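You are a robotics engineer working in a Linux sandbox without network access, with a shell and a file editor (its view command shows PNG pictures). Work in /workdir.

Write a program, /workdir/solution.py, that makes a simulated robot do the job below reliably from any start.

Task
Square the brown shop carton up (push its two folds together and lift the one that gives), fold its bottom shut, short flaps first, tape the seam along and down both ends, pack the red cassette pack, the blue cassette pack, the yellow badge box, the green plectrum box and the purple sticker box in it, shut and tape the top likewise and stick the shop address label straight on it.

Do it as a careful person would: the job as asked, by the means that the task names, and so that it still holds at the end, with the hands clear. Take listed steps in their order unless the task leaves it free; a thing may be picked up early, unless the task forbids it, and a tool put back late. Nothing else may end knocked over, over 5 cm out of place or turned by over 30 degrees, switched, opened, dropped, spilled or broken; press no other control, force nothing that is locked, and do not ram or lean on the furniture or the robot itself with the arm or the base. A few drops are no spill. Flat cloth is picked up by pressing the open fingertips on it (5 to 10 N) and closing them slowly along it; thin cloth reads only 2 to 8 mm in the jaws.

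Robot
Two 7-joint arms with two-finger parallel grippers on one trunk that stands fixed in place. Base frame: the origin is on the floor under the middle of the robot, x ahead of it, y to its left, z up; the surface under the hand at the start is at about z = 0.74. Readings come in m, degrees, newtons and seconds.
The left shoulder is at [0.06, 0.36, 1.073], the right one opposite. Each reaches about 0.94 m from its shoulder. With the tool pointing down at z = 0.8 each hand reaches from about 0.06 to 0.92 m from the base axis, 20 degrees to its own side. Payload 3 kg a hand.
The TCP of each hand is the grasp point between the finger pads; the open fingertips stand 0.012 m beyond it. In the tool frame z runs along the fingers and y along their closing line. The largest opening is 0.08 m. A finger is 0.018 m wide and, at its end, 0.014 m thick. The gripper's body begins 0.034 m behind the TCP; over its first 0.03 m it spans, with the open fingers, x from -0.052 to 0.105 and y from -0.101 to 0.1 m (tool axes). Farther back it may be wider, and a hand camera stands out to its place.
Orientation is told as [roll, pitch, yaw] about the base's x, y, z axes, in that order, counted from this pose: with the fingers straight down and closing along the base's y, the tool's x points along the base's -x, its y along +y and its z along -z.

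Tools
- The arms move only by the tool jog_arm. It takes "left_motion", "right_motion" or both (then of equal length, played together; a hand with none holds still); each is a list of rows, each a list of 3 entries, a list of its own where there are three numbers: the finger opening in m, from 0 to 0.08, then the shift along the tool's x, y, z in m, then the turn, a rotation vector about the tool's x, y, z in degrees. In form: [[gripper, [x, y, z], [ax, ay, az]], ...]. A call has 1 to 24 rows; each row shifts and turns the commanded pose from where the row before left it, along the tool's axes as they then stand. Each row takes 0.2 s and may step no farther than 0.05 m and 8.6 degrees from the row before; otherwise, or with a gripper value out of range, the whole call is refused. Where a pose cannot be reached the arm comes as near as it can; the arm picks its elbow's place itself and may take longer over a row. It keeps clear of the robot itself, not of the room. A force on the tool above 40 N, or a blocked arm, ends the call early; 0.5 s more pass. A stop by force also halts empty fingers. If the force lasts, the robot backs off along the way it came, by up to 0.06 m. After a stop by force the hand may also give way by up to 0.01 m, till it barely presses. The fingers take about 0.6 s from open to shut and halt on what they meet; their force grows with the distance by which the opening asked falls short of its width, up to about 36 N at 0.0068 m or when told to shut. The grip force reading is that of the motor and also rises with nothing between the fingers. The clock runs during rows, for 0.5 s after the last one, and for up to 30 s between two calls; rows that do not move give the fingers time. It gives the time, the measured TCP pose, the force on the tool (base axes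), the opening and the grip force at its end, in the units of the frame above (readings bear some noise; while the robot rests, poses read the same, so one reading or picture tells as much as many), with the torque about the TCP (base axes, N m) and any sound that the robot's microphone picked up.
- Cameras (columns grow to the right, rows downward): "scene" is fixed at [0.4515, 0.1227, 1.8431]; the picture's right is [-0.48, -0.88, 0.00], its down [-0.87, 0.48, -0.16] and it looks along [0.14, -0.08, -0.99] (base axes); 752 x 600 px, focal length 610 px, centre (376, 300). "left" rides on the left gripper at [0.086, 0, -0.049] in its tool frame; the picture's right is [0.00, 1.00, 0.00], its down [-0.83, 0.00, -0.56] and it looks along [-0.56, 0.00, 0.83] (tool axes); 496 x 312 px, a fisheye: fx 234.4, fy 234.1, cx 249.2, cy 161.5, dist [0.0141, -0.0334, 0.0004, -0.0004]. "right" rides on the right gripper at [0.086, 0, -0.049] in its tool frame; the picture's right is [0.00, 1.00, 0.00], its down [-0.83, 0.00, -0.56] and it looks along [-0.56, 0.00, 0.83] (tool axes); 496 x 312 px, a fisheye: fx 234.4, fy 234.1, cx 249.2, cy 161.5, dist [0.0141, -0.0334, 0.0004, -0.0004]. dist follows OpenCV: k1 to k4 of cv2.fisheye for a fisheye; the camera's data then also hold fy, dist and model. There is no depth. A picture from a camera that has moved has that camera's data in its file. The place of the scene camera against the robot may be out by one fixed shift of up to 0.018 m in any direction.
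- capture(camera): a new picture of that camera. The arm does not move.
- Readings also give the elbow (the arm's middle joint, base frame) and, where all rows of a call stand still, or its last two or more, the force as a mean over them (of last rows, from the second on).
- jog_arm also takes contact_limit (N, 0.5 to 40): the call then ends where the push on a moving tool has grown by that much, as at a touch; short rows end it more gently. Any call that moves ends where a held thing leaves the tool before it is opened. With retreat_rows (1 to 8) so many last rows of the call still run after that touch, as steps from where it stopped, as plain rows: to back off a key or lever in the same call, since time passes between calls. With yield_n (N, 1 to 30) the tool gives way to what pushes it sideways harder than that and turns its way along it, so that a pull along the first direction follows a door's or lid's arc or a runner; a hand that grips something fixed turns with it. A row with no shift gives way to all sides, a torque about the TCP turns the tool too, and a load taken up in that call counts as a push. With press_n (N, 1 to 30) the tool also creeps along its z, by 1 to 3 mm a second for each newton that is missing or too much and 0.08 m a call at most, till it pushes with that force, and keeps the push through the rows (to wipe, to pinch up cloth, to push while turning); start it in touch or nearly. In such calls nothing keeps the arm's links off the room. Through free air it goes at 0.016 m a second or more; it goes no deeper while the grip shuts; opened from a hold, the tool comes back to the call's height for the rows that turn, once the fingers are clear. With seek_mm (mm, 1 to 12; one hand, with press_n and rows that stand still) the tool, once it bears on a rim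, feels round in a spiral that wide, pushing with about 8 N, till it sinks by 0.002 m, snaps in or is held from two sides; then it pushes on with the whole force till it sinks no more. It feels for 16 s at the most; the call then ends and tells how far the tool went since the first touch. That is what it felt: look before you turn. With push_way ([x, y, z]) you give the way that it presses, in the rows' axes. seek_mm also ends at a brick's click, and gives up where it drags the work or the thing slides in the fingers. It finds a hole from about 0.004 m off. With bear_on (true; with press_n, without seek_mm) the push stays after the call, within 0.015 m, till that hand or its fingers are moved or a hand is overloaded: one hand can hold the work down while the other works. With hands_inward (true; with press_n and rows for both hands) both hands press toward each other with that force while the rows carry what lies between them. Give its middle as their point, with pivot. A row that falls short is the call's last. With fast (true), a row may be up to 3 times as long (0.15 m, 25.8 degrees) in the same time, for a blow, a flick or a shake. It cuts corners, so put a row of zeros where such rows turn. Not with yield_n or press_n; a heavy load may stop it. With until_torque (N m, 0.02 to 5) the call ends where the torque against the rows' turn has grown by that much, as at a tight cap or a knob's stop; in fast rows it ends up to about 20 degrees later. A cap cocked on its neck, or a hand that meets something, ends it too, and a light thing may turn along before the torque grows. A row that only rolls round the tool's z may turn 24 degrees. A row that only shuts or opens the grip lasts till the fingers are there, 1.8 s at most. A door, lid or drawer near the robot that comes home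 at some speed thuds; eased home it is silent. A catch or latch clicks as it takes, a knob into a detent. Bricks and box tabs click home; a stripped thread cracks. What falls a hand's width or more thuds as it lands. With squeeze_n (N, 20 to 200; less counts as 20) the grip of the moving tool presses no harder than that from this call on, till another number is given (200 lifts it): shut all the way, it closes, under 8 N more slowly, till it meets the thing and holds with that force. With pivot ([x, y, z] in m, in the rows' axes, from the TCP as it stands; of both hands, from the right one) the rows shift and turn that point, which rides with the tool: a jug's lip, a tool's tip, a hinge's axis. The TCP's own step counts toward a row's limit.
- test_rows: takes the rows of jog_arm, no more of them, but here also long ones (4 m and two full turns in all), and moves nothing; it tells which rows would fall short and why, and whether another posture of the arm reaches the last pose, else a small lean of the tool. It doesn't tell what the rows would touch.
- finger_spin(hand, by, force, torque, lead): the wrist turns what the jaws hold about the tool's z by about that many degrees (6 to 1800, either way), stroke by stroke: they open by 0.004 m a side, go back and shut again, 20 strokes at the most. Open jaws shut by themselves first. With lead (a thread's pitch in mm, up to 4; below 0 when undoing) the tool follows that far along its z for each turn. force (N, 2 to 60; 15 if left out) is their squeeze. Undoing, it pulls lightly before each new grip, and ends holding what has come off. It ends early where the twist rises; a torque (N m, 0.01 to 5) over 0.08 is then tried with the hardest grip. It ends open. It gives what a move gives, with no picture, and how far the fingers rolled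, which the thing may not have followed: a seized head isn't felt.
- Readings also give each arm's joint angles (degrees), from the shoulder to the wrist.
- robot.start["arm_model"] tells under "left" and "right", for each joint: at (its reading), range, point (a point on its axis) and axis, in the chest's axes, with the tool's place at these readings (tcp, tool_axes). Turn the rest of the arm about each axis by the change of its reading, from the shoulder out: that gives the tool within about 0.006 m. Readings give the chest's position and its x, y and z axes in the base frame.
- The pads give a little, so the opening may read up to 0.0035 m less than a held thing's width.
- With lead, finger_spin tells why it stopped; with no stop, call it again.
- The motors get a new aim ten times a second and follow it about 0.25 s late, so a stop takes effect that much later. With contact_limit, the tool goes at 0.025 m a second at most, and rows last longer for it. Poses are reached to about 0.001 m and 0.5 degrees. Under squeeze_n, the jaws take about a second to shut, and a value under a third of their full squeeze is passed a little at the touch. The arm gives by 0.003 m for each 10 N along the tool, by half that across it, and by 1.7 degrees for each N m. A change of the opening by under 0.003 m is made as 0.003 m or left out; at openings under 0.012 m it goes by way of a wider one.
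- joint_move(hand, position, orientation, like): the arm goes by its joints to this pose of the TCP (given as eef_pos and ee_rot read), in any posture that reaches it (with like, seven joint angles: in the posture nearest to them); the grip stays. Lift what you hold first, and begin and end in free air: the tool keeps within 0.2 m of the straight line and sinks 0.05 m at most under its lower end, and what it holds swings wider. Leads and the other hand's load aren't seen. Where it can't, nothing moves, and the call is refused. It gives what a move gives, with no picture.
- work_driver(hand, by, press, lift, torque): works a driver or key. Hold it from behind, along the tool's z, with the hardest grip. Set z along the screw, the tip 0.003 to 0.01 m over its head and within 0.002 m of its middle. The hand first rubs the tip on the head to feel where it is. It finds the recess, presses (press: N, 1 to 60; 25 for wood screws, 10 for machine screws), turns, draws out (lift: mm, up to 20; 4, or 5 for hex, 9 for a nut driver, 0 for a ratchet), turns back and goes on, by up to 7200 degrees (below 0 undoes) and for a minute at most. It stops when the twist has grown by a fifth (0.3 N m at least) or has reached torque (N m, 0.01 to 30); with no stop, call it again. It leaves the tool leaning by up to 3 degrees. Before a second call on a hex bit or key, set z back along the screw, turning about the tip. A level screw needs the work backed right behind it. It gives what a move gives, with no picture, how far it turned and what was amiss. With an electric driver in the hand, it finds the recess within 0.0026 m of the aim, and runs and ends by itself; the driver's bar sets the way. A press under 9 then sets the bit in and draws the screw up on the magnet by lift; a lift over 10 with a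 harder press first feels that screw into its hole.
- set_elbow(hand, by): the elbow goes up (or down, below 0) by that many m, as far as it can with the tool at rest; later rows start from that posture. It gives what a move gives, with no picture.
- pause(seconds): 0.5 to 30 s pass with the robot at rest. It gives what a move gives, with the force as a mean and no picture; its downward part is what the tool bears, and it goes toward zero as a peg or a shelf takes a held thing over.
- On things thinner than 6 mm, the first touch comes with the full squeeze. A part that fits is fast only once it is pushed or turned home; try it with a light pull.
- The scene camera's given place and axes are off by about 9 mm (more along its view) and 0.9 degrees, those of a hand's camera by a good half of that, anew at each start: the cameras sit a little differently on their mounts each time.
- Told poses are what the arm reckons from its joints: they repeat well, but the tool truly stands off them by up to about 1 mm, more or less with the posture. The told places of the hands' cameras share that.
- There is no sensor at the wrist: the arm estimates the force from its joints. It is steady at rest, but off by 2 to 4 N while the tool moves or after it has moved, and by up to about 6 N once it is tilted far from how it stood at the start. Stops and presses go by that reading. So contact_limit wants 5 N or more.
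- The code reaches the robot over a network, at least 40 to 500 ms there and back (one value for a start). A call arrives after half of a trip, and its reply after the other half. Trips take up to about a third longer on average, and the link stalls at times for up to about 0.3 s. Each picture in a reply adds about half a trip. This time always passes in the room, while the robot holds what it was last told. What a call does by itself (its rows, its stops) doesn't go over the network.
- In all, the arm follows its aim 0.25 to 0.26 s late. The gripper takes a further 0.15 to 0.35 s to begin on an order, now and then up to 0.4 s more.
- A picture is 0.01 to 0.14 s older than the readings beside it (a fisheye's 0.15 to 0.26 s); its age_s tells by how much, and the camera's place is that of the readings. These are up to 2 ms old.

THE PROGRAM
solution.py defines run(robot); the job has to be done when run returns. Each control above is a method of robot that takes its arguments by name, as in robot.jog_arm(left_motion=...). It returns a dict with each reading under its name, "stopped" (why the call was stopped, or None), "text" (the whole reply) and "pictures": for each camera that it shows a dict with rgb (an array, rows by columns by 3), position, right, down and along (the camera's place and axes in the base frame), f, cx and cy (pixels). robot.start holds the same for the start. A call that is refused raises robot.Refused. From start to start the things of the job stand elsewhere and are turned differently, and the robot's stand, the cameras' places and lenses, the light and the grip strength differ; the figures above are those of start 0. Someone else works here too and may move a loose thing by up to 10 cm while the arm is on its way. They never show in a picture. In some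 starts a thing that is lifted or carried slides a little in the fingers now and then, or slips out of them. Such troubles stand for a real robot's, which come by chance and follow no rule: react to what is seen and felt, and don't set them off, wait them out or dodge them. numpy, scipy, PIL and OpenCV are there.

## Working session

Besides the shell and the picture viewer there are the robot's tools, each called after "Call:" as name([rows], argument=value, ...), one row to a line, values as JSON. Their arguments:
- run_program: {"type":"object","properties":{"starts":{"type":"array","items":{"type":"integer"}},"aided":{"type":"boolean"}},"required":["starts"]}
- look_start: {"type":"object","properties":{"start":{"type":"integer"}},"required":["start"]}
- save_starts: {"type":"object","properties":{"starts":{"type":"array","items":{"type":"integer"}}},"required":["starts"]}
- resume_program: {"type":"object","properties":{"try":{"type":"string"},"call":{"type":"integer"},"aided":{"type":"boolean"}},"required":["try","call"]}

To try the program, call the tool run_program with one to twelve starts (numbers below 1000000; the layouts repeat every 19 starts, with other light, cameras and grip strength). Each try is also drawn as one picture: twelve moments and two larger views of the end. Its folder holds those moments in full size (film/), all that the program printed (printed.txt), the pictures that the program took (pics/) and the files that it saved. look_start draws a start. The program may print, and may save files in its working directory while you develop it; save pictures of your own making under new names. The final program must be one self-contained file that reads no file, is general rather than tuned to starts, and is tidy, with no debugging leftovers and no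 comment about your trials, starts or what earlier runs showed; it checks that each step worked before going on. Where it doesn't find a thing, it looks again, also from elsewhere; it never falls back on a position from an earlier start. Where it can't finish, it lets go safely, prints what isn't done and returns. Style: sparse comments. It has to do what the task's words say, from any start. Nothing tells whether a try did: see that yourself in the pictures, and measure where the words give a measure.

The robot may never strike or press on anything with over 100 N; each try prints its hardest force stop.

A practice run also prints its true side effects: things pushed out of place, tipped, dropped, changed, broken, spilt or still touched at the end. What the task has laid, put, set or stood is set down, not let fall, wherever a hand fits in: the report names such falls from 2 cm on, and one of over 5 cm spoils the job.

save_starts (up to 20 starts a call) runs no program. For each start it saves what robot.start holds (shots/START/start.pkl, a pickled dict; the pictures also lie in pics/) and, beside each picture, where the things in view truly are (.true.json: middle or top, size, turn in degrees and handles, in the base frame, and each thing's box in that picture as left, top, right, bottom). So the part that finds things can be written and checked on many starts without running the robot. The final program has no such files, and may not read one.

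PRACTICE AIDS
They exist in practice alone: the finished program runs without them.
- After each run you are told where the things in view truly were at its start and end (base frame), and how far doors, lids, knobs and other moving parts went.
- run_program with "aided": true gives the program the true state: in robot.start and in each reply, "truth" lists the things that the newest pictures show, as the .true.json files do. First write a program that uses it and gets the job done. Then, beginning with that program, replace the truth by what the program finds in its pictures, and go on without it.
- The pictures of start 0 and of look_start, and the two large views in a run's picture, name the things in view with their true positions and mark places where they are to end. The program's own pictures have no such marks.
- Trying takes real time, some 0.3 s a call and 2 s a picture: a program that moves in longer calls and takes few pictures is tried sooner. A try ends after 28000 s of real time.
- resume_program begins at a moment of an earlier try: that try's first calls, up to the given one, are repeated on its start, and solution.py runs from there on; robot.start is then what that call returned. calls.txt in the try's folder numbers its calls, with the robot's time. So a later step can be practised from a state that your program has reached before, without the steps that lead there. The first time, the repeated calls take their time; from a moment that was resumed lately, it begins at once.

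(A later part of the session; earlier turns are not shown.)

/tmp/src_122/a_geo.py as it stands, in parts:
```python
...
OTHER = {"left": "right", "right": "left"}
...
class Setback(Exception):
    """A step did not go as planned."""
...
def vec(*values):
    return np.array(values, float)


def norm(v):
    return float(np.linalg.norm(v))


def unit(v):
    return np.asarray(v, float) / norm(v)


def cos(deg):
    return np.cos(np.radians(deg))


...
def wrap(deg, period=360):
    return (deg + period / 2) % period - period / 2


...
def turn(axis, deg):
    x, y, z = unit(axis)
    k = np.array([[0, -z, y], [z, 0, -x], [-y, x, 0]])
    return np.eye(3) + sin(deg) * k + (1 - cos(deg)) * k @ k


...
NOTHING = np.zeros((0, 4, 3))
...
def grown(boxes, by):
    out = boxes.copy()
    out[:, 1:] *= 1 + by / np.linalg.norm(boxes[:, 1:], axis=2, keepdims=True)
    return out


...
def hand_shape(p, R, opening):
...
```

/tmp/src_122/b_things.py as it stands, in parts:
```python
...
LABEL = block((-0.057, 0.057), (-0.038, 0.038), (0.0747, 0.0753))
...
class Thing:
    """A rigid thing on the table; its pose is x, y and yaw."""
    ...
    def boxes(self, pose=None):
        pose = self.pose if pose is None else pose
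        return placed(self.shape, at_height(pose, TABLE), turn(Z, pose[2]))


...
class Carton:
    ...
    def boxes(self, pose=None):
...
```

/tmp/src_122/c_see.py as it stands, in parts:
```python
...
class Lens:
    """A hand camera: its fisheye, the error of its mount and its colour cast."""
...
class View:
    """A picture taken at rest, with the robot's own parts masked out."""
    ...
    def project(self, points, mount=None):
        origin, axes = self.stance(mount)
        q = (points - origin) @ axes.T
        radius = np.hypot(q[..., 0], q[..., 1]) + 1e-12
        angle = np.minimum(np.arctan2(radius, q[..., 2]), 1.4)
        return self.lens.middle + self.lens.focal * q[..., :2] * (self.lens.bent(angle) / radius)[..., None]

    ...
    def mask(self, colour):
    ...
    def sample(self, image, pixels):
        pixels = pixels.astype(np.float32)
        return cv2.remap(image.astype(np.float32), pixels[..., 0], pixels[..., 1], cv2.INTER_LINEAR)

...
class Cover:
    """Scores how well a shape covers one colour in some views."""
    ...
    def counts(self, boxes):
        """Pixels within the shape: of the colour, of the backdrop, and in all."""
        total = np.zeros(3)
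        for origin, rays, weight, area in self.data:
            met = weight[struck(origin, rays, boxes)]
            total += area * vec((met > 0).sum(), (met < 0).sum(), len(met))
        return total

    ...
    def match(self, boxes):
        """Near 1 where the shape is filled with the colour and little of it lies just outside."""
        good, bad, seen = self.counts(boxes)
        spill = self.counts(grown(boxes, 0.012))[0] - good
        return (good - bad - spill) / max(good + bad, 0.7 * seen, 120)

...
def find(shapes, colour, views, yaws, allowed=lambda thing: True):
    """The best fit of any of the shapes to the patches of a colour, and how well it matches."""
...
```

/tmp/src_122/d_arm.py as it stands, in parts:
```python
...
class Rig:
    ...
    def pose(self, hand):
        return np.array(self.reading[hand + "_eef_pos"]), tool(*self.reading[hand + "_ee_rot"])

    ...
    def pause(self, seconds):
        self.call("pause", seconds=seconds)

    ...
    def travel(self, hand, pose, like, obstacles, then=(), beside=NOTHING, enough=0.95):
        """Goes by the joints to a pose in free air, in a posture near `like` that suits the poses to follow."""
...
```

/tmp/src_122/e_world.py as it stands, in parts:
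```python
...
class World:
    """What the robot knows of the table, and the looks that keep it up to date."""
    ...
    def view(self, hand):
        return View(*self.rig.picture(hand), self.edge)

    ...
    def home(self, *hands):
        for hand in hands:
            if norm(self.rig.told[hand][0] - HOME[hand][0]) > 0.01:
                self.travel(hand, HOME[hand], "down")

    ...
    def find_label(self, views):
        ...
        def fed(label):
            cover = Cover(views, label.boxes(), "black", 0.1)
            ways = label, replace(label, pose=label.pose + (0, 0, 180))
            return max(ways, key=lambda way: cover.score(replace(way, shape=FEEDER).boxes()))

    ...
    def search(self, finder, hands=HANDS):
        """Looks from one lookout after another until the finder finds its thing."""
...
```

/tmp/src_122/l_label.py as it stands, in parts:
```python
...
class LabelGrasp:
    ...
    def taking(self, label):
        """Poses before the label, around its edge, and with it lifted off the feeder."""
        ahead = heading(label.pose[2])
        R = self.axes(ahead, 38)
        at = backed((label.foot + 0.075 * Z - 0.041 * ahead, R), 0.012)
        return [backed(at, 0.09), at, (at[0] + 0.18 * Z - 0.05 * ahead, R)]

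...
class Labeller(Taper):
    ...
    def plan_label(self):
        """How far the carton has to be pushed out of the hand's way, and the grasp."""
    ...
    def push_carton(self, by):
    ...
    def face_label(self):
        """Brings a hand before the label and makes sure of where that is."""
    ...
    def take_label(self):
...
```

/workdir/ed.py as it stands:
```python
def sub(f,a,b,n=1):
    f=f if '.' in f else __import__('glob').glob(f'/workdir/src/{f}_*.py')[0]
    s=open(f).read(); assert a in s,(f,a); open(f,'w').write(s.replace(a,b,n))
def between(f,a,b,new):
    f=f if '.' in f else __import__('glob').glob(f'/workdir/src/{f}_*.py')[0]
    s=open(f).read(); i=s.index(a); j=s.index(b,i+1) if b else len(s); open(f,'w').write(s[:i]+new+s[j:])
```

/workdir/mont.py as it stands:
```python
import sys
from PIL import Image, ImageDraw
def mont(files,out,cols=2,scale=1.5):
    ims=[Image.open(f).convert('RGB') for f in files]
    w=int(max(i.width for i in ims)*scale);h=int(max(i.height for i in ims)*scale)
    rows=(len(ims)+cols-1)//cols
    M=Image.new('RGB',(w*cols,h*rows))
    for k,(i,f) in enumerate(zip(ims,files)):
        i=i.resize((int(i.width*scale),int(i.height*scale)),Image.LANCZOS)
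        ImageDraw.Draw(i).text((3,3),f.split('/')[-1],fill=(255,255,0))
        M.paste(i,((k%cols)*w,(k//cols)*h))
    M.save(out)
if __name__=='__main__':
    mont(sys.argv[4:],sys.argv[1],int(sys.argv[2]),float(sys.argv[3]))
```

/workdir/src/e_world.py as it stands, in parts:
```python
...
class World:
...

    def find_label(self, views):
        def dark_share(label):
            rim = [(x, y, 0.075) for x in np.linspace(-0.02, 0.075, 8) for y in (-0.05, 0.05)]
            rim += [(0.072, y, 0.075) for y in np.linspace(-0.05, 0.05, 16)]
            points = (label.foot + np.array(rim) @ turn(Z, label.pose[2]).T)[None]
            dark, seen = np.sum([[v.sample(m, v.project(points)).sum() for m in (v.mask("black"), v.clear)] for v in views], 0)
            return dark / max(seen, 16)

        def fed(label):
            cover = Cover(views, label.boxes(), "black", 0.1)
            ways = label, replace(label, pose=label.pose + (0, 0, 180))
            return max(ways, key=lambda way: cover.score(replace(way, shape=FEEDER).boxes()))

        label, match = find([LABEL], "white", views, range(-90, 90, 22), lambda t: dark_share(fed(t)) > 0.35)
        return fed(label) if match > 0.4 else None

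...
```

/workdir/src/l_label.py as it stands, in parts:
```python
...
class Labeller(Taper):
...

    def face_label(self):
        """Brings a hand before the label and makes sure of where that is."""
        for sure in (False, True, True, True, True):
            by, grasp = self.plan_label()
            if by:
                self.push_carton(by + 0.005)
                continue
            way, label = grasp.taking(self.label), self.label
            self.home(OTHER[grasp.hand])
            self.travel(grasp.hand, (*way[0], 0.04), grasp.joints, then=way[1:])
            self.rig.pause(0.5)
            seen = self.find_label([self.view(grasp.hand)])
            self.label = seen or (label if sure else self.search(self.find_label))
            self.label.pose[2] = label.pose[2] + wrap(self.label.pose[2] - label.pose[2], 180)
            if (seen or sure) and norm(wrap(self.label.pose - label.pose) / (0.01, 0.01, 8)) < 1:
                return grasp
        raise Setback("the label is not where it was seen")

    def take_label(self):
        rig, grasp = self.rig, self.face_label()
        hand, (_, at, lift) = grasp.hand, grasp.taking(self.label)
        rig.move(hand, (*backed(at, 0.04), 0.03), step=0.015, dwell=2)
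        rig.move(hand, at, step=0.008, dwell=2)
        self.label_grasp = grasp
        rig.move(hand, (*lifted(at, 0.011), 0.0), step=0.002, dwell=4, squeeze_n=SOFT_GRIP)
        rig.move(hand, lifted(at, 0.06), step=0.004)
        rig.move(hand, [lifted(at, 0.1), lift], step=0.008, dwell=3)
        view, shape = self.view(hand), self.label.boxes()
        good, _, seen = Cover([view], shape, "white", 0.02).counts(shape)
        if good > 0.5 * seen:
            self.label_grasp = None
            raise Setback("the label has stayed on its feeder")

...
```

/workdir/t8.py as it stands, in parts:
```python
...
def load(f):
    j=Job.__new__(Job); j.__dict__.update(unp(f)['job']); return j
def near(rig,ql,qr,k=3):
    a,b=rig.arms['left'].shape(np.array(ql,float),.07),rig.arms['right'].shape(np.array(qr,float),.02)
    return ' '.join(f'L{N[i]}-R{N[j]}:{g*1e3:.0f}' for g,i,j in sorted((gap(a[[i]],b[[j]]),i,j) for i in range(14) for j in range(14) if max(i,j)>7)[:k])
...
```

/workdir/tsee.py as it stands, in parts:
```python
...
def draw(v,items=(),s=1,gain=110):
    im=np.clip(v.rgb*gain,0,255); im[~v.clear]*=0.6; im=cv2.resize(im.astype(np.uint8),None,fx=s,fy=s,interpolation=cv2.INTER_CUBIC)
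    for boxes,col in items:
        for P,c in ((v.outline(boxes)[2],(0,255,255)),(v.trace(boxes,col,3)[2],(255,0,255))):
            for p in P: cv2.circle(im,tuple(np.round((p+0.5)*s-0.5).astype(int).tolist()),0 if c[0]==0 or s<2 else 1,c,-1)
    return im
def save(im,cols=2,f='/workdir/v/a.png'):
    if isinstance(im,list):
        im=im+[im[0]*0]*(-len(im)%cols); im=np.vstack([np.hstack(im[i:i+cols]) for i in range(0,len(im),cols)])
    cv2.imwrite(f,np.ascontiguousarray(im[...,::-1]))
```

View /workdir/v/a.png

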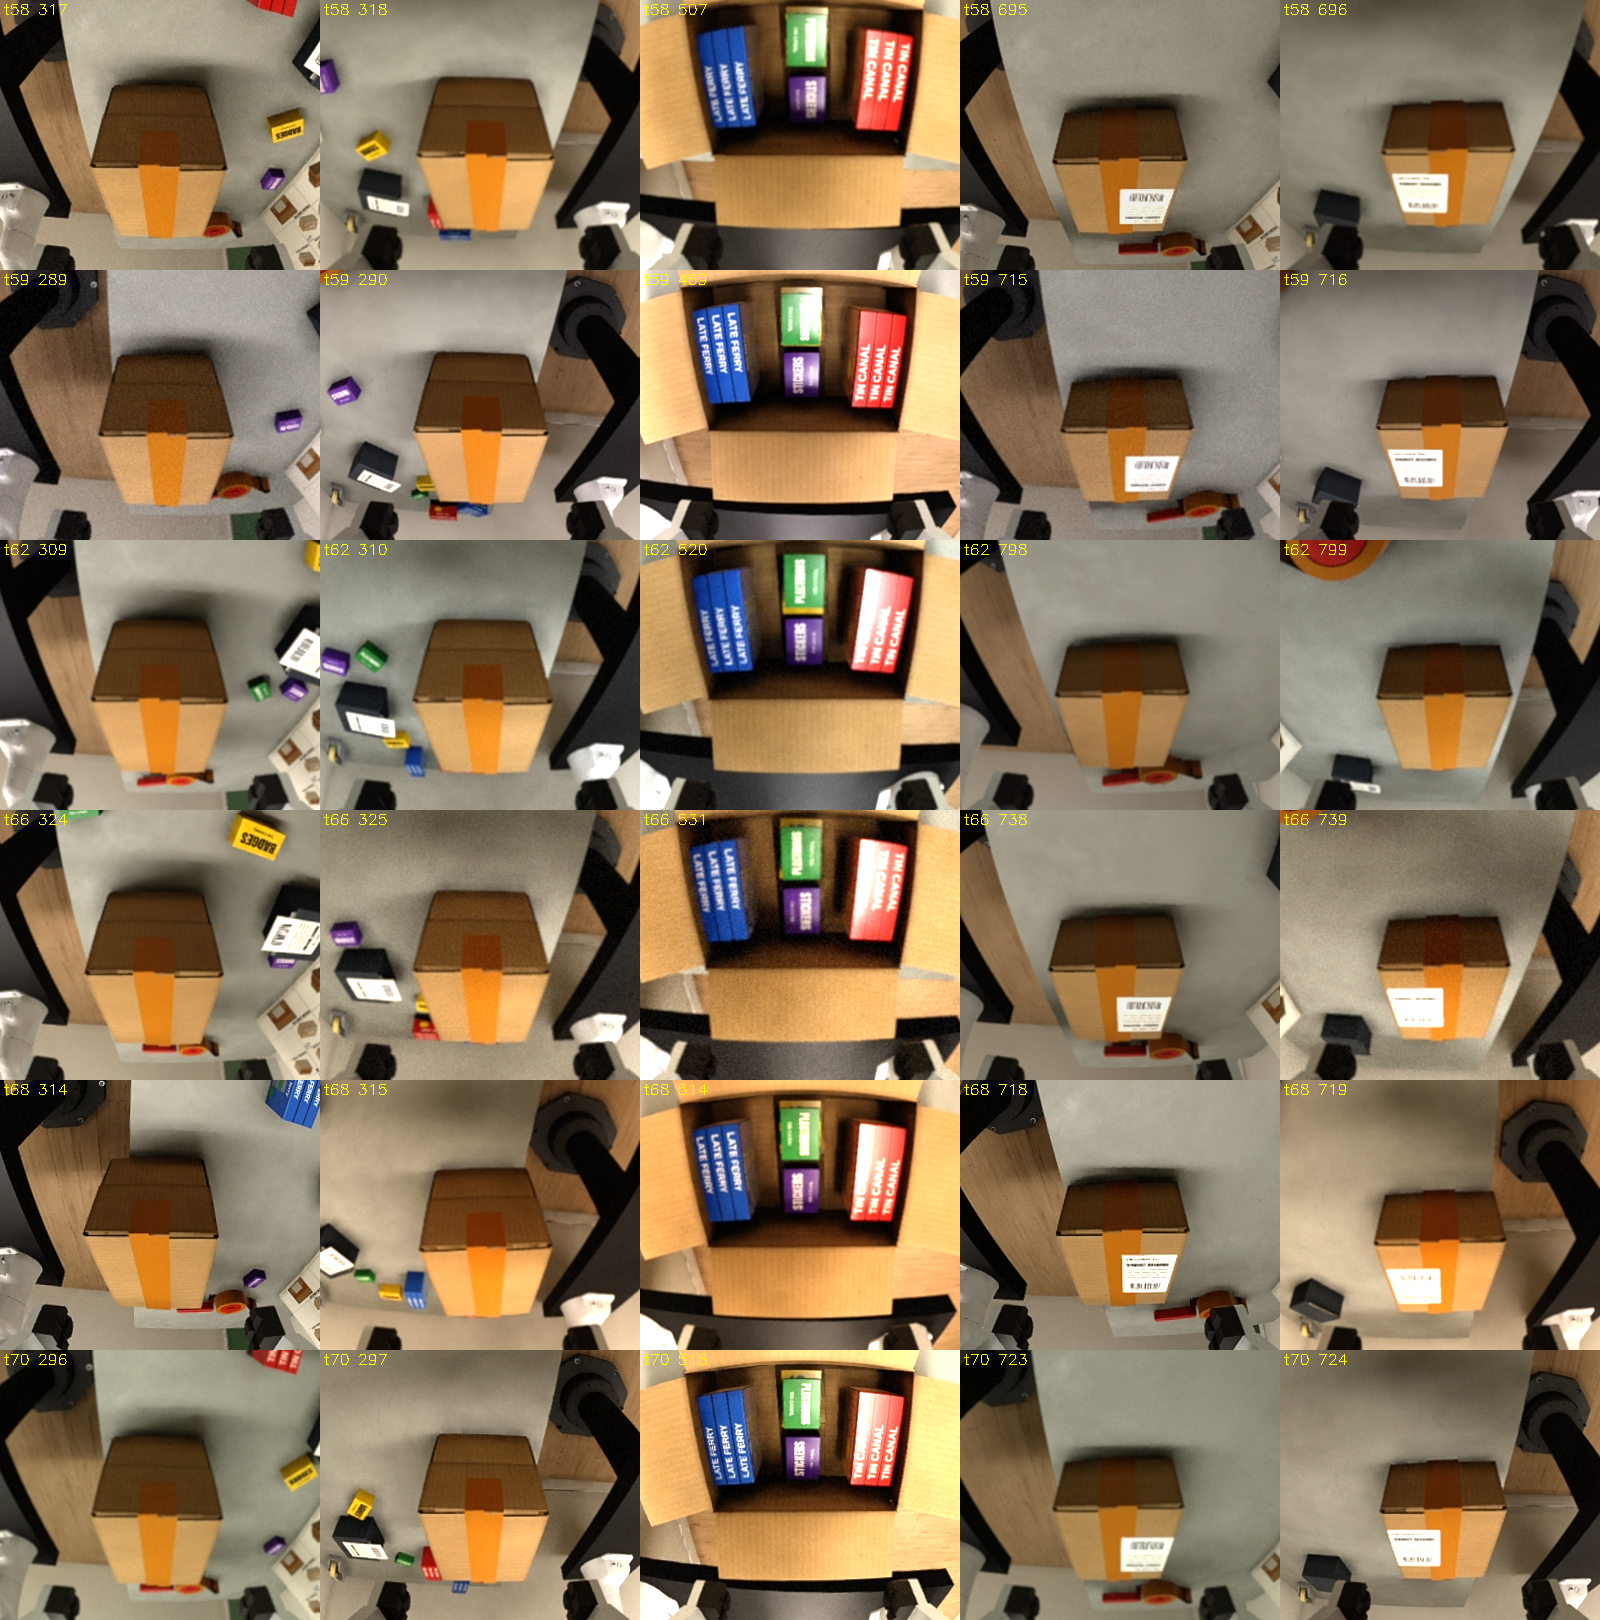

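```bash
cd /workdir; d=runs/123_start62/pics; ls runs/123_start54/pics | grep png | tail -6 | tr '\n' ' '; e=runs/123_start66/pics; f=$(ls $e | grep png | tail -5 | head -3 | sed "s#^#$e/#"); echo $f; python3 mont.py v/a.png 3 1.2 $d/714_left.png $d/721_left.png $d/727_right.png $f; cat $d/714_left.json; echo; cat $d/721_left.json; grep -n "" runs/123_start62/calls.txt | sed -n '650,668p' | cut -d: -f2- | tr '\n' ';'
```

```text
runs/123_start66/pics/698_left.png runs/123_start66/pics/705_left.png runs/123_start66/pics/711_right.png
{"position": [0.6192, -0.1276, 0.9086], "right": [-0.6089, 0.098, -0.7872], "down": [-0.3018, 0.8892, 0.344], "along": [0.7336, 0.4471, -0.5118], "f": 234.4, "cx": 249.2, "cy": 161.5, "fy": 234.1, "dist": [0.0141, -0.0334, 0.0004, -0.0004], "model": "fisheye", "age_s": 0.184}
{"position": [0.6409, -0.1315, 1.0328], "right": [-0.6099, 0.0993, -0.7863], "down": [-0.3023, 0.888, 0.3466], "along": [0.7325, 0.449, -0.5116], "f": 234.4, "cx": 249.2, "cy": 161.5, "fy": 234.1, "dist": [0.0141, -0.0334, 0.0004, -0.0004], "model": "fisheye", "age_s": 0.19}650 1276.7 s joint_move;651 1277.9 s pause;652 1278.1 s capture;653 1280.1 s jog_arm;654 1282.2 s jog_arm;655 1284.9 s jog_arm;656 1288.2 s jog_arm;657 1292.8 s jog_arm;658 1293.0 s capture;659 1298.0 s jog_arm;660 1300.9 s jog_arm;661 1302.8 s joint_move;662 1304.7 s joint_move;663 1305.9 s pause;664 1306.1 s capture;665 1309.1 s jog_arm;666 1310.8 s jog_arm;667 1315.7 s jog_arm;668 1318.8 s jog_arm;ls: cannot access 'runs/123_start54/pics': No such file or directory
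```

View /workdir/v/a.png

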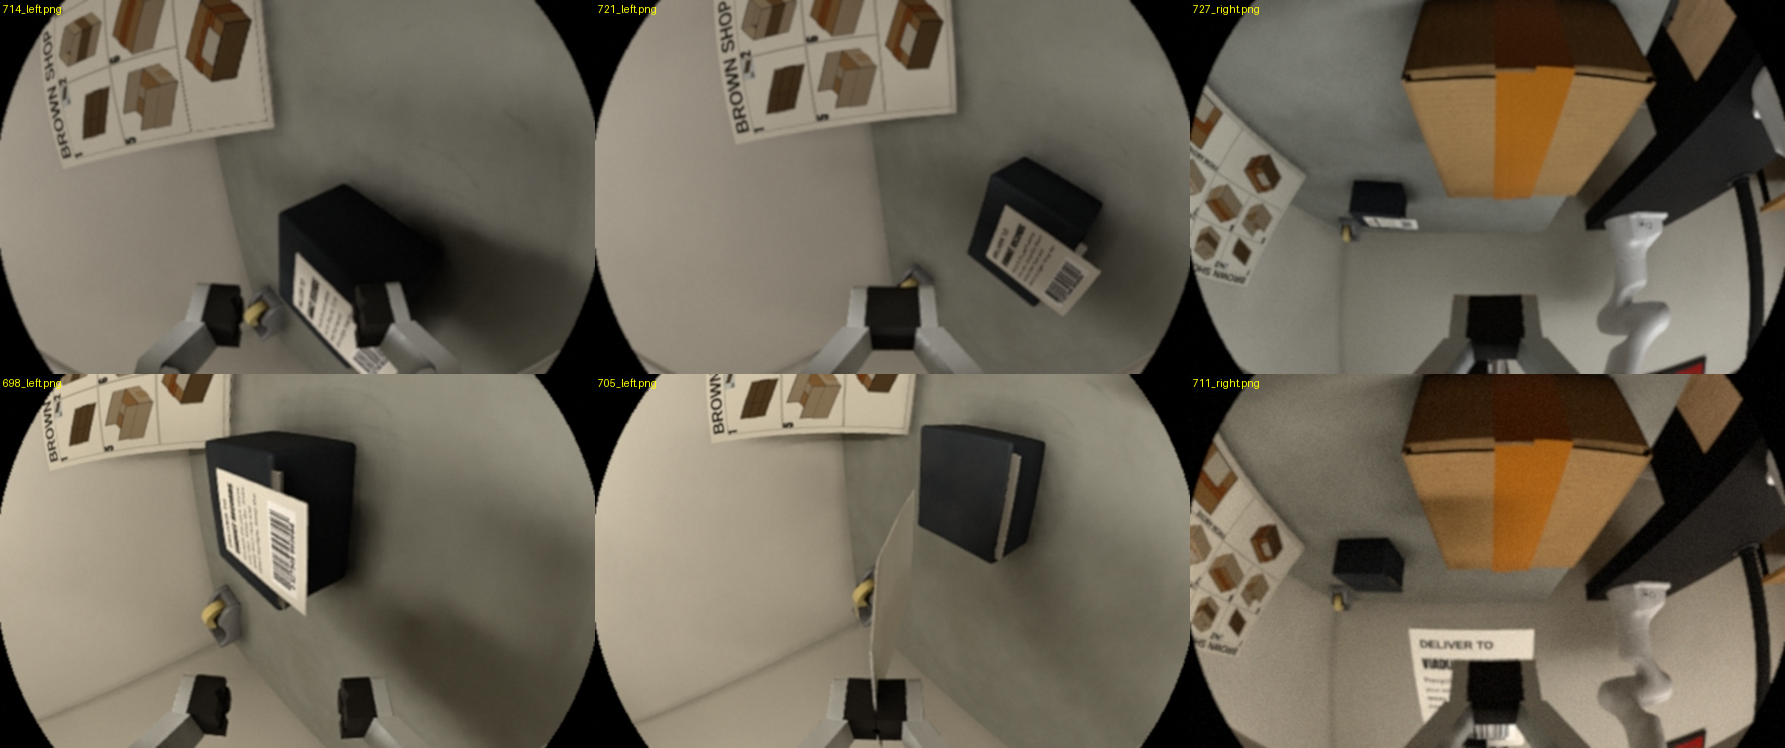

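```bash
cd /workdir; sed -n '1,/^class Cover/p' src/c_see.py | head -150; cat > t20.py <<'E'
from tsee import *
import json
from PIL import Image
def fpic(d,n):
    f=glob.glob(f'/workdir/runs/{d}/pics/{n:03d}_*.json'); f=[x for x in f if 'scene' not in x]; return [dict({k:(np.array(v) if isinstance(v,list) else v) for k,v in json.load(open(x)).items()},rgb=np.array(Image.open(x[:-4]+'png').convert('RGB')),hand=x.split('_')[-1][:-5]) for x in f]
def views(d,ns,edge=.3):
    L={p['hand']:Lens(p) for p in fpic(d,0)}
    return [View(p,L[p['hand']],NOTHING,edge) for n in ns for p in fpic(d,n)]
if __name__=='__main__':
    w=World.__new__(World); vs=views('123_start62',[2,3,5,6,8,9]); l=w.find_label(vs); print(l and l.pose)
    for v in vs: k=w.find_label([v]); print(k and k.pose)
    save([draw(v,[(l.boxes(),'white')] if l else []) for v in vs],3)
E
ls runs/123_start62/pics | grep png | head -12 | tr '\n' ' '; python3 t20.py
```

```text
from b_things import *
# ---------------------------------------------------------------- seeing

# hue, hue tolerance, least and most saturation, once the table is made grey
COLOURS = {
    "card": (33, 9, 0.28, 1.0),
    "tape": (33, 9, 0.68, 1.0),
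    "floor": (30, 14, 0.22, 1.0),
    "red": (2, 13, 0.3, 1.0),
    "gun": (0, 9, 0.5, 1.0),
    "yellow": (48, 8, 0.55, 1.0),
    "green": (127, 28, 0.22, 1.0),
    "blue": (222, 16, 0.3, 1.0),
    "purple": (267, 20, 0.25, 1.0),
}
MOUNT_SIGMA = vec(0.003, 0.003, 0.006, 0.35, 0.35, 0.35)


def filled(mask):
    """The convex hulls of a mask's patches, which close over lettering and glare."""
    patches = cv2.morphologyEx(mask.astype(np.uint8), cv2.MORPH_OPEN, np.ones((2, 2)))
    patches = cv2.morphologyEx(patches, cv2.MORPH_CLOSE, np.ones((3, 3)))
    out = mask.astype(np.uint8)
    for contour in cv2.findContours(patches, cv2.RETR_EXTERNAL, cv2.CHAIN_APPROX_SIMPLE)[0]:
        if cv2.contourArea(contour) > 150:
            hull = cv2.fillConvexPoly(np.zeros_like(out), cv2.convexHull(contour), 1)
            out |= cv2.erode(hull, np.ones((3, 3)))
    return out > 0


class Lens:
    """A hand camera: its fisheye, the error of its mount and its colour cast."""

    def __init__(self, picture):
        self.focal = vec(picture["f"], picture["fy"])
        self.middle = vec(picture["cx"], picture["cy"])
        self.dist = np.array(picture["dist"])
        self.mount = np.zeros(6)
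        self.grey = None
        rows, columns = np.shape(picture["rgb"])[:2]
        flat = (np.dstack(np.meshgrid(np.arange(columns), np.arange(rows))) - self.middle) / self.focal
        radius = np.linalg.norm(flat, axis=2) + 1e-9
        angles = np.linspace(0, 1.4, 400)
        angle = np.interp(radius, self.bent(angles), angles)
        self.rays = np.dstack([flat * (np.sin(angle) / radius)[..., None], np.cos(angle)])
        self.field = angle < 1.05

    def bent(self, angle):
        return angle * np.polyval([*self.dist[::-1], 1], angle ** 2)


class View:
    """A picture taken at rest, with the robot's own parts masked out."""

    def __init__(self, picture, lens, robot_shape, edge):
        self.lens = lens
        self.told = np.array(picture["position"]), np.array([picture[k] for k in ("right", "down", "along")])
        self.origin, axes = self.stance()
        self.rays = lens.rays @ axes
        self.ground = self.on_plane(TABLE)
        x, y = self.ground[..., 0], self.ground[..., 1]
        self.over_table = (x > edge + 0.01) & (x < 1.1) & (y > -0.74) & (y < 0.62)
        coarse = self.rays[1::3, 1::3]
        hidden = struck(self.origin, coarse.reshape(-1, 3), robot_shape).reshape(coarse.shape[:2])
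        hidden = cv2.resize(cv2.dilate(hidden.astype(np.uint8), np.ones((3, 3))), x.shape[::-1])
        self.clear = lens.field & (hidden == 0)
        rgb = cv2.GaussianBlur(np.asarray(picture["rgb"], np.float32), (0, 0), 0.7)
        self.rgb = rgb / self.table_colour(rgb)
        self.hue, self.sat, self.value = cv2.split(cv2.cvtColor(self.rgb, cv2.COLOR_RGB2HSV))
        self.masks = {}

    def table_colour(self, rgb):
        pixels = rgb[self.clear & self.over_table][::7] + 1
        grey, spread = self.lens.grey, 0.15
        if grey is None:
            grey, spread = np.float32([110, 102, 88]), 0.3
        for limit in (spread, 0.12):
            ratio = pixels / grey
            plain = (ratio.min(1) > (1 - limit) * ratio.max(1)) & (ratio[:, 1] > 0.35)
            if plain.sum() > 800:
                grey = np.median(pixels[plain], axis=0)
        if self.lens.grey is None:
            self.lens.grey = grey
        return grey

    def stance(self, mount=None):
        mount = self.lens.mount if mount is None else mount
        position, axes = self.told
        return position + mount[:3] @ axes, spun(mount[3:]) @ axes

    def project(self, points, mount=None):
        origin, axes = self.stance(mount)
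        q = (points - origin) @ axes.T
        radius = np.hypot(q[..., 0], q[..., 1]) + 1e-12
        angle = np.minimum(np.arctan2(radius, q[..., 2]), 1.4)
        return self.lens.middle + self.lens.focal * q[..., :2] * (self.lens.bent(angle) / radius)[..., None]

    def on_plane(self, z):
        return self.origin + self.rays * ((z - self.origin[2]) / np.minimum(self.rays[..., 2:], -1e-3))

    def mask(self, colour):
        if colour not in self.masks:
            if colour == "table":
                found = (self.sat < 0.22) & (self.value > 0.3)
            elif colour == "black":
                found = (self.value < 0.5) & (self.value * self.sat < 0.14)
            elif colour == "white":
                found = ((self.sat < 0.2) & (self.value > 1.3)).astype(np.uint8)
                found = cv2.morphologyEx(found, cv2.MORPH_CLOSE, np.ones((5, 5))) > 0
            else:
                hue, tolerance, least, most = COLOURS[colour]
                found = (np.abs(wrap(self.hue - hue)) < tolerance) & (self.sat > least) & (self.sat <= most)
                found &= self.value * self.sat > (0.04 if colour == "floor" else 0.08)
                if colour in ITEMS:
                    found = filled(found & self.clear)
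            self.masks[colour] = found & self.clear
        return self.masks[colour]

    def tint(self, colour):
        """A picture, linear in the pixels, that is high on the colour and low on the table."""
        if colour == "white":
            return self.rgb.mean(2)
        if colour == "gun":
            return self.rgb[..., 0] - self.rgb[..., 1]
        pure = cv2.cvtColor(np.float32([[[COLOURS[colour][0], 1, 1]]]), cv2.COLOR_HSV2RGB)[0, 0]
        return self.rgb @ unit(pure - pure.mean()).astype(np.float32)

    def backdrop(self, colour):
        if colour in ("white", "card"):
            return (self.mask("table") | self.mask("black")) & ~self.mask(colour)
        return (self.clear if colour == "gun" else self.mask("table")) & ~self.mask(colour)

    def sample(self, image, pixels):
        pixels = pixels.astype(np.float32)
        return cv2.remap(image.astype(np.float32), pixels[..., 0], pixels[..., 1], cv2.INTER_LINEAR)

    def evidence(self, boxes, colour, margin):
        """Rays near the shape, their weight (+1 on the colour, -1 on the backdrop) and their pixel count."""
        # The floor has the carton's colour, so that counts only before the table or the wall.
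        telling = self.over_table | (colour == "card") & (self.on_plane(0)[..., 1] > 0.8)
        weight = (self.mask(colour) & telling).astype(np.float32) - self.backdrop(colour)
        points = corners(boxes)
        middle = (points.min(0) + points.max(0)) / 2
        radius = np.linalg.norm(points - middle, axis=1).max() + margin
        away = norm(middle - self.origin)
        cone = np.sqrt(1 - min(radius / away, 0.97) ** 2)
        near = (self.rays @ unit(middle - self.origin) > cone) & self.clear & (telling | (weight < 0))
        if colour == "card":
            near &= ~self.mask("black") & ~self.mask("white")
        step = max(1, int(np.sqrt(near.sum() / 2500)))
000_left.png 000_right.png 000_scene.png 002_left.png 003_right.png 005_left.png 006_right.png 009_left.png 010_right.png 019_left.png 023_left.png 039_left.png [  0.715   0.058 -13.259]
[  0.715   0.058 -13.652]
None
[  0.714   0.058 -13.181]
[  0.713   0.069 -12.524]
[  0.74    0.078 256.929]
```

View /workdir/v/a.png

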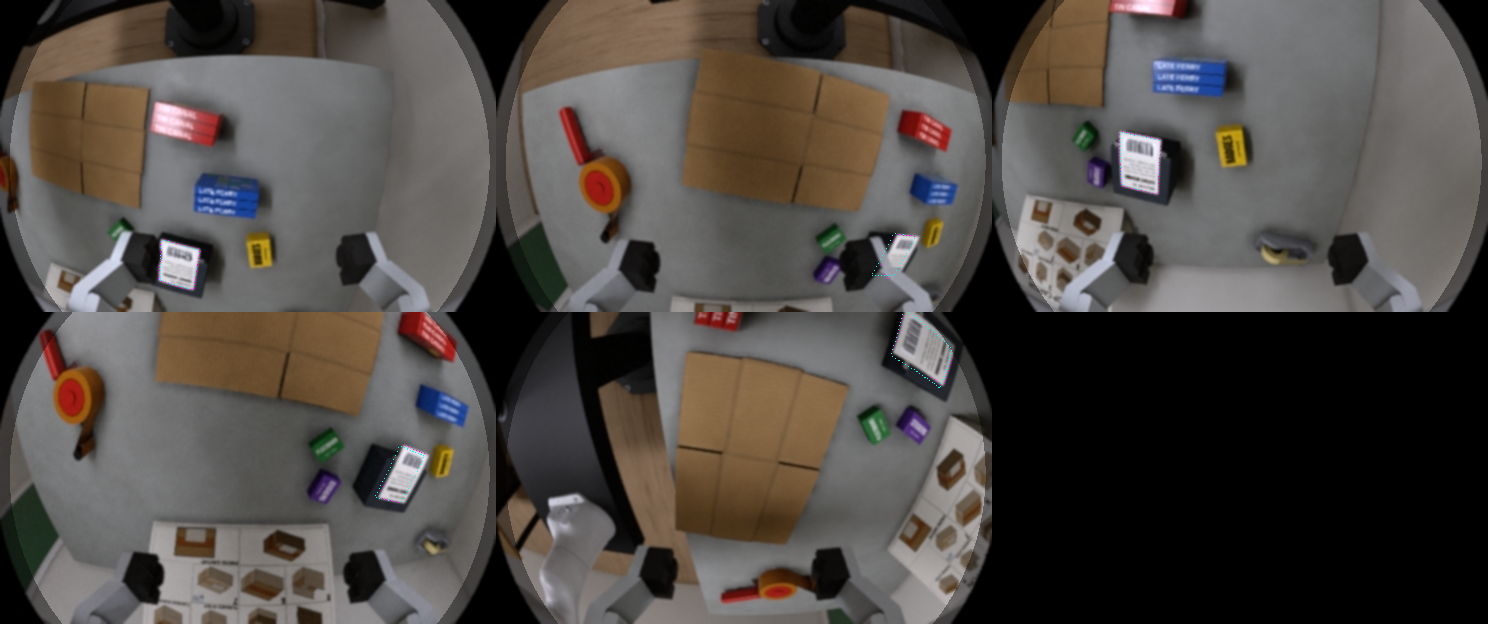

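```bash
cd /workdir; cat > t21.py <<'E'
from t20 import *
def tcp(p):
    z=.83*p['along']-.56*p['down']; x=-.56*p['along']-.83*p['down']; R=np.array([unit(x),p['right'],unit(z)]).T
    return p['position']-R@vec(.086,0,-.049),R
def fview(d,n,opening,edge=.3,L=None):
    L=L or lenses(d); p=fpic(d,n)[0]; return View(p,L[p['hand']],grown(hand_shape(*tcp(p),opening)[[0,4,5,6,7]],.003),edge)
def lenses(d):
    L={p['hand']:Lens(p) for p in fpic(d,0)}
    for n in(2,3): fview(d,n,.08,L=L)
    return L
if __name__=='__main__':
    w=World.__new__(World); ims=[]; true=Thing(LABEL,vec(.718,.058,-13))
    for n in(689,714,721):
        v=fview('123_start62',n,.04); l=w.find_label([v]); print(n,l and l.pose,Cover([v],true.boxes(),'white',.02).counts(true.boxes()),l and Cover([v],l.boxes(),'white',.04).match(l.boxes()))
        ims+=[draw(v,[(l.boxes(),'white')] if l else []),np.dstack([v.mask('white')*255,v.mask('black')*120,v.over_table*80]).astype(np.uint8)]
    save(ims,2)
E
python3 t21.py
```

```text
689 [ 0.795 -0.076 -9.33 ] [5841.    9. 5850.] 0.9052287581699346
714 None [1520.  264. 1784.] None
721 [  0.882   0.355 257.072] [  72. 3960. 4032.] 0.5136476426799007
```

View /workdir/v/a.png

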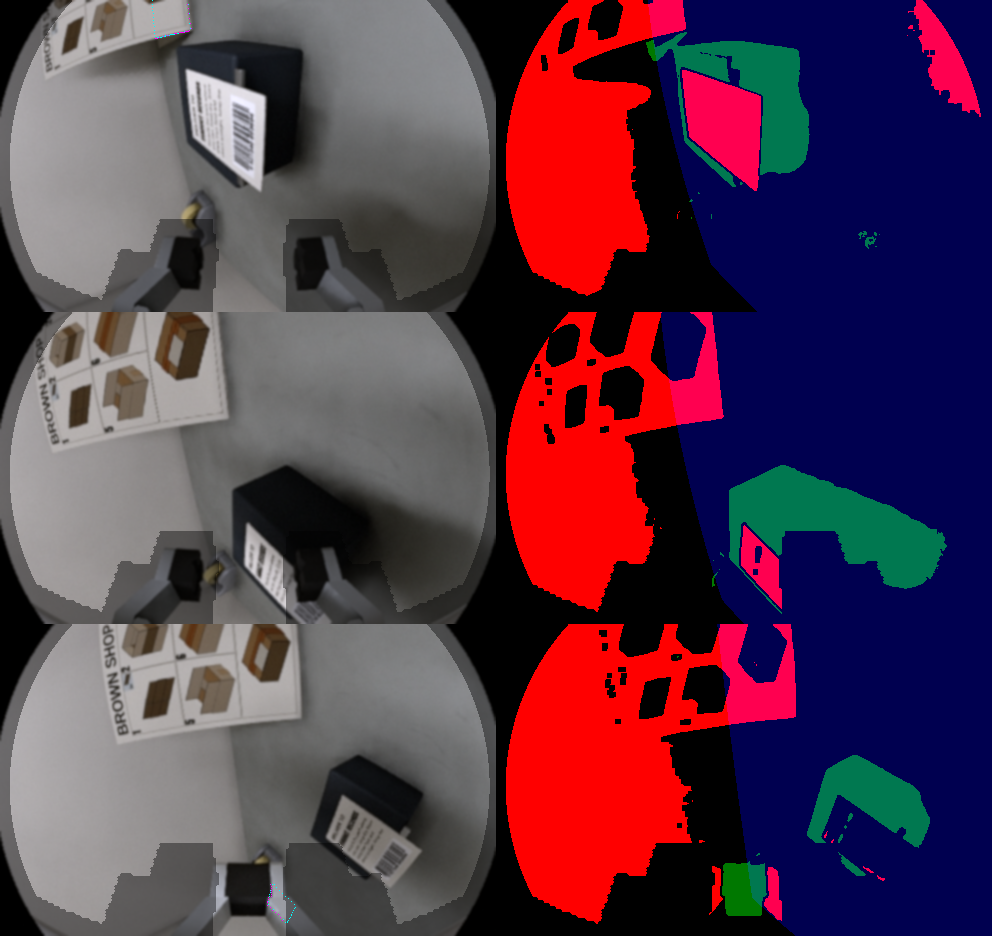

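```bash
cd /workdir; python3 - <<'E'
from ed import *
sub('e','''    def find_label(self, views):
        def dark_share(label):''','''    def find_label(self, views, near=None):
        """The label on its dark feeder, anywhere or only close to a known place."""
        def dark_share(label):''')
sub('e','''        label, match = find([LABEL], "white", views, range(-90, 90, 22), lambda t: dark_share(fed(t)) > 0.35)
''','''        def plausible(label):
            if near and norm(wrap(label.pose - near.pose, 180) / (0.025, 0.025, 15)) > 1:
                return False
            middle = (label.foot + 0.075 * Z)[None, None]
            return any(v.sample(v.clear, v.project(middle)).all() for v in views) and dark_share(fed(label)) > 0.35

        label, match = find([LABEL], "white", views, range(-90, 90, 22), plausible)
''')
between('l','    def face_label(self):','    def take_label(self):','''    def face_label(self):
        """Brings a hand before the label and makes sure of where that is."""
        searched = False
        for _ in range(7):
            by, grasp = self.plan_label()
            if by:
                self.push_carton(by + 0.005)
                continue
            way, label = grasp.taking(self.label), self.label
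            self.home(OTHER[grasp.hand])
            self.travel(grasp.hand, (*way[0], 0.04), grasp.joints, then=way[1:])
            self.rig.pause(0.5)
            seen = self.find_label([self.view(grasp.hand)], label)
            if not seen and not searched:
                self.label, searched = self.search(self.find_label), True
                continue
            self.label = seen or label
            self.label.pose[2] = label.pose[2] + wrap(self.label.pose[2] - label.pose[2], 180)
            if norm(wrap(self.label.pose - label.pose) / (0.01, 0.01, 8)) < 1:
                return grasp
        raise Setback("the label is not where it was seen")

''')
E
grep -n "^def wrap" -A3 src/a_geo.py
cat > t22.py <<'E'
from t21 import *
import os,re
T={50:(.711,.085,-1),52:(.675,.131,5),54:(.705,.17,0),56:(.724,.118,-8),58:(.738,.177,-16),59:(.798,.208,-37),68:(.846,.026,29),66:(.72,.031,-1),62:(.718,.058,-13),70:(.838,.134,-1)}
w=World.__new__(World)
for s,t in T.items():
    d=os.path.basename(glob.glob(f'/workdir/runs/12[23]_start{s}')[0]); L=lenses(d); true=Thing(LABEL,vec(*t))
    ns=sorted({int(os.path.basename(f)[:3]) for f in glob.glob(f'/workdir/runs/{d}/pics/*.png')})
    l=w.find_label([fview(d,n,.08,L=L) for n in ns[1:7]]); print(s,'survey',l and (l.pose-true.pose)*(1e3,1e3,1))
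    for n in ns[-40:]:
        p,R=tcp(fpic(d,n)[0])
        if abs(abs(R[2,1])-cos(38))<.01 and abs(R[2,0])<.01:
            lift=p[2]>.95; v=fview(d,n,0 if lift else .04,L=L)
            if lift:
                pts=(true.foot+np.array([(x,y,.075) for x in np.linspace(-.01,.05,7) for y in np.linspace(-.03,.03,7)])@turn(Z,true.pose[2]).T)[None]; px=v.project(pts)
                print('   lift',n,'clear %.2f black %.2f white %.2f value %.2f'%(*[v.sample(m,px).mean() for m in(v.clear,v.mask('black'),v.mask('white'))],np.median(v.sample(v.value,px))))
            else:
                a,b=w.find_label([v],true),w.find_label([v]); print('   look',n,*[k and (k.pose-true.pose)*(1e3,1e3,1) for k in(a,b)])
E
python3 t22.py; sed -n '1,/def tape(/p' src/k_tape.py
```

```text
49:def wrap(deg, period=360):
50-    return (deg + period / 2) % period - period / 2
51-
52-
50 survey [-1.459 -1.657 -0.239]
   look 795 [ 0.697 -2.473 -0.363] [ 0.697 -2.473 -0.363]
   lift 802 clear 1.00 black 1.00 white 0.00 value 0.36
52 survey [-0.808 -1.003 -0.565]
   look 729 None None
   lift 735 clear 1.00 black 1.00 white 0.00 value 0.45
54 survey [ 4.777 -1.206  0.385]
   look 642 [-1.794 -2.533  0.435] [-1.794 -2.533  0.435]
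   lift 648 clear 1.00 black 1.00 white 0.00 value 0.38
56 survey [-2.782 -6.483  0.484]
   look 690 [10.726  1.859 -0.041] [10.726  1.859 -0.041]
   lift 696 clear 1.00 black 0.43 white 0.00 value 0.51
58 survey [ 8.041 -3.995  0.639]
   look 657 [3.695 4.739 0.837] [3.695 4.739 0.837]
   lift 663 clear 1.00 black 0.36 white 0.00 value 0.51
59 survey [ 6.949  5.762 -1.064]
   look 674 [-6.746  7.566 -0.072] [-6.746  7.566 -0.072]
   lift 680 clear 1.00 black 0.41 white 0.00 value 0.51
68 survey [ 1.083  8.221 -0.105]
   look 679 None None
   lift 685 clear 1.00 black 1.00 white 0.00 value 0.21
66 survey [-1.947 -1.828 -0.531]
   look 698 [ 8.51   4.918 -0.159] [ 8.51   4.918 -0.159]
   lift 705 clear 1.00 black 1.00 white 0.00 value 0.39
62 survey [-2.718  0.679 -0.099]
   look 689 [-0.551 -0.895 -0.306] [  76.708 -133.66     3.67 ]
   look 714 None None
   lift 721 clear 1.00 black 0.04 white 0.03 value 1.10
70 survey [-2.215 -7.883 -1.835]
   look 684 [2.248 4.517 0.454] [2.248 4.517 0.454]
   lift 691 clear 1.00 black 1.00 white 0.00 value 0.40
from j_gun import *
# ---------------------------------------------------------------- taping

# The roller's way: along and above the carton's middle, and the gun's lean. It lies a little inside
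# the carton, by as much as arm and grip give under the roller's load.
UP_THE_RIGHT_END = ((0.114, 0.005, 8), (0.114, 0.045, 8), (0.1124, 0.0496, 8), (0.1105, 0.0542, 8),
                    (0.1086, 0.0578, 8), (0.107, 0.06, 8), (0.093, 0.059, 8))
ALONG_THE_SEAM = ((0.041, 0.059, 8), (-0.03, 0.0575, 35), (-0.113, 0.057, 40))
OFF_THE_SEAM = ((-0.113, 0.069, 40), (-0.115, 0.069, 60))
ROUND_THE_CORNER = ((-0.129, 0.063, 64), (-0.135, 0.051, 68), (-0.135, 0.041, 70))
DOWN_THE_LEFT_END = ((-0.1213, 0.041, 70), (-0.1213, 0.031, 70), (-0.1213, 0.018, 70), (-0.1213, 0.004, 70))
CUTTING = tuple((-0.121, 0.0, lean) for lean in (55, 48, 42, 38, 34, 31, 28))
GUN_AWAY = ((-0.145, 0.005, 42), (-0.145, 0.09, 35), (0.14, 0.1, 12))
# Degrees by which the gun has tipped in the jaws for each metre that it pries them apart.
PRYING = 3800


def tape_contrast(view, point, across):
    """How much more orange the carton is at a point than to both sides of it."""
    def orange(offsets):
        pixels = view.project(point + np.outer(offsets, across)[None])
        red, green = (view.sample(cv2.blur(view.rgb[..., i], (3, 3)), pixels).mean() for i in (0, 1))
        return 1 - green / (red + 1e-6)

    return orange((-0.012, 0, 0.012)) - orange((-0.05, -0.04, 0.04, 0.05))


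class Taper(GunHandler):
    """Runs the tape gun over the seam while the left hand holds the carton."""

    def __init__(self, robot):
        super().__init__(robot)
        self.way_out = []

    def gun_at(self, point):
        return gun_pose(self.carton, self.gun_grasp, *point)

    def guide(self, points, **options):
        self.rig.move("right", [self.gun_at(point) for point in points], **options)

    def roller(self):
        (p, R), (at, axes) = self.rig.told["right"], self.gun_grasp
        return p + R @ (at + axes @ GUN_ROLLER)

    def correct_grasp(self, longer=0.0, higher=0.0, tipped=0.0):
        """Notes that the roller stands elsewhere against the hand than it was thought to."""
        (p, R), tip = self.gun_grasp, turn(Z, -tipped)
        self.gun_grasp = p + R @ (vec(longer, higher, 0) + GUN_GRIP - tip @ GUN_GRIP), R @ tip

    def pinch_seam(self):
        """The left hand draws both long flaps together at the left end and bears down on them."""
        rig, carton = self.rig, self.carton
        start = min(*carton.flaps[2:], 60)

        def at(angle):
            return seam_pose(carton, angle, -0.075, 0.62, radius=np.interp(angle, [36, 50], [0.074, 0.066]))

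        beside = hand_shape(*self.gun_at(ALONG_THE_SEAM[0]))
        self.travel("left", (*lifted(at(start), 0.08)[:2], 0.08), "down", then=[at(92)], beside=beside)
        rig.move("left", at(start), step=0.012)
        rig.move("left", [*map(at, np.linspace(start + 5, 92, 9)), lifted(at(92), -0.004)], step=0.006, dwell=2)
        carton.flaps[:] = 90

    def bear_on(self, pose, way, rest, least, most):
        """Shifts the gun until it pushes against `way` with a force in that range; gives the shift."""
        shift = 0.0
        for _ in range(9):
            force = (self.rig.force("right") - rest) @ way
            if least <= force <= most:
                return shift
            shift += np.clip((force - (least + most) / 2) / 2500, -0.002, 0.003)
            self.rig.move("right", (pose[0] + shift * way, *pose[1:]), step=0.003, dwell=1)
        raise Setback("the roller does not find the carton")

    def meet_left_end(self, point, rest):
        """Presses the roller on the left wall, and notes where the wall is and how far the gun tips in the jaws."""
        rig, u = self.rig, self.carton.u
        width = rig.width("right")
        self.guide([point], step=0.004, dwell=1)
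        self.bear_on(self.gun_at(point), -u, rest, 4.5, 8.5)
        pried = rig.width("right") - width
        self.correct_grasp(tipped=PRYING * pried if pried > 0.0006 else 0.0)
        self.carton = self.carton.shifted(((self.roller() - self.carton.centre) @ u - point[0]) * u)

    def start_strip(self, rest):
        """Rolls the tape's end up the right wall and onto the seam."""
        self.rig.sounds.clear()
        self.guide(UP_THE_RIGHT_END[:1], step=0.006, dwell=2)
        self.guide(UP_THE_RIGHT_END[1:], step=0.003, dwell=1)
        self.correct_grasp(longer=self.bear_on(self.gun_at(UP_THE_RIGHT_END[-1]), Z, rest, 5.5, 10))
        self.guide(ALONG_THE_SEAM[:1], step=0.006, dwell=2)
        if not self.rig.heard("rip"):
            raise Setback("no tape comes off the roll")

    def finish_strip(self, rest):
        """Rolls the tape down the left wall and swings the blade into it."""
        rig = self.rig
        self.guide(ROUND_THE_CORNER, step=0.005)
        for _ in range(3):
            self.meet_left_end(DOWN_THE_LEFT_END[0], rest)
            if (rig.force("right") - rest)[2] < 3.5:
                break
            rig.shift("right", -0.02 * self.carton.u, step=0.005)
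            self.correct_grasp(higher=0.008)
            self.guide(ROUND_THE_CORNER[-1:], step=0.004, dwell=1)
        else:
            raise Setback("the roller does not get past the carton's edge")
        height = (self.roller() - self.carton.centre)[2]
        self.guide([point for point in DOWN_THE_LEFT_END if point[1] < height - 0.003], step=0.004, dwell=1)
        rig.sounds.clear()
        for _ in range(2):
            for point in CUTTING:
                self.guide([point], step=0.005, deg=3, dwell=2)
                if rig.heard("snap"):
                    return
                if norm(rig.force("right") - rest) > 25:
                    break
            self.meet_left_end(CUTTING[0], rest)
        print("The blade was not heard cutting the tape.")

    def run_tape(self):
        """Lays one strip over the seam and both ends; the left hand makes way and then holds the carton down."""
        rig, centre, u, v = self.rig, self.carton.centre, self.carton.u, self.carton.v
        self.guide([(0.14, 0.007, 8)], step=0.012, dwell=2)
        self.check_gun()
        rest = rig.force("right")
        self.start_strip(rest)
        p, R = rig.told["left"]
        upright = aim(-Z, -u)
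        aside = centre - 0.36 * u + 0.36 * Z + 0.1 * v, upright, 0.07
        hold = centre + 0.06 * u + 0.055 * Z, upright
        above = hold[0] + 0.29 * Z + 0.07 * v, aim(0.2 * u - Z, -u)
        rig.move("left", [(p + 0.03 * Z, R), (p + 0.08 * Z - 0.08 * u, R)], step=0.02)
        ends = OFF_THE_SEAM[-1], ROUND_THE_CORNER[-1], DOWN_THE_LEFT_END[-1], CUTTING[3]
        beside = rig.sweep("right", list(map(self.gun_at, ends)))
        self.travel("left", aside, "down", then=[above, hold], beside=beside)
        self.guide(ALONG_THE_SEAM[1:], step=0.007, dwell=2)
        self.guide(OFF_THE_SEAM, step=0.006, deg=4)
        self.way_out = [("left", [above, aside]), ("right", [self.gun_at(point) for point in GUN_AWAY[1:]])]
        rig.move("left", [above, lifted(hold, 0.016)])
        rig.move("left", hold, step=0.004, dwell=2)
        self.finish_strip(rest)
        self.guide(GUN_AWAY[:1], step=0.01)
        rig.move("left", lifted(hold, 0.03))
        self.disentangle()

    def disentangle(self):
        """Parts the arms, which reach across each other at the end of a strip."""
        while self.way_out:
            self.rig.move(*self.way_out.pop(0))

    def gun_way(self, carton):
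        """How well the right arm guides the gun over a carton, and the poses from the best start on."""
        grasp = -GUN_HOLD.T @ GUN_GRIP, GUN_HOLD.T
        points = [*UP_THE_RIGHT_END[::5], *ALONG_THE_SEAM, ROUND_THE_CORNER[-1], DOWN_THE_LEFT_END[-1], CUTTING[3], *GUN_AWAY]
        poses = [gun_pose(carton, grasp, *point) for point in points]
        ways = [[gun_pose(carton.shifted(0.07 * carton.v), grasp, along, 0.02, 8), *poses] for along in (0.19, 0.15)]
        eases = [min(0.5, self.rig.arms["right"].posture(way, "gun", self.fixtures())[1]) for way in ways]
        return max(eases), ways[np.argmax(eases)]

    def bring_within_reach(self):
        """Slides the carton to the left or away if the right arm is too cramped for the gun where it stands."""
        if self.gun_way(self.carton)[0] > 0.1:
            return
        others = self.obstacles("carton")[2:]

        def worth(place):
            hands = [hand_shape(*flip_pose(self.carton, h, place, 0, 1, 0.035)) for h in HANDS]
            moved = self.carton.moved(*place)
            return min(self.gun_way(moved)[0], 50 * gap(np.concatenate([*hands, moved.boxes()]), others))

        goal = max((np.r_[self.place[:2] + by, -90] for by in ((0, 0), (0, 0.03), (0.02, 0.02), (0, 0.06))), key=worth)
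        self.see_carton(posture="inward")
        self.flip(0, goal)

    def tape(self):
```

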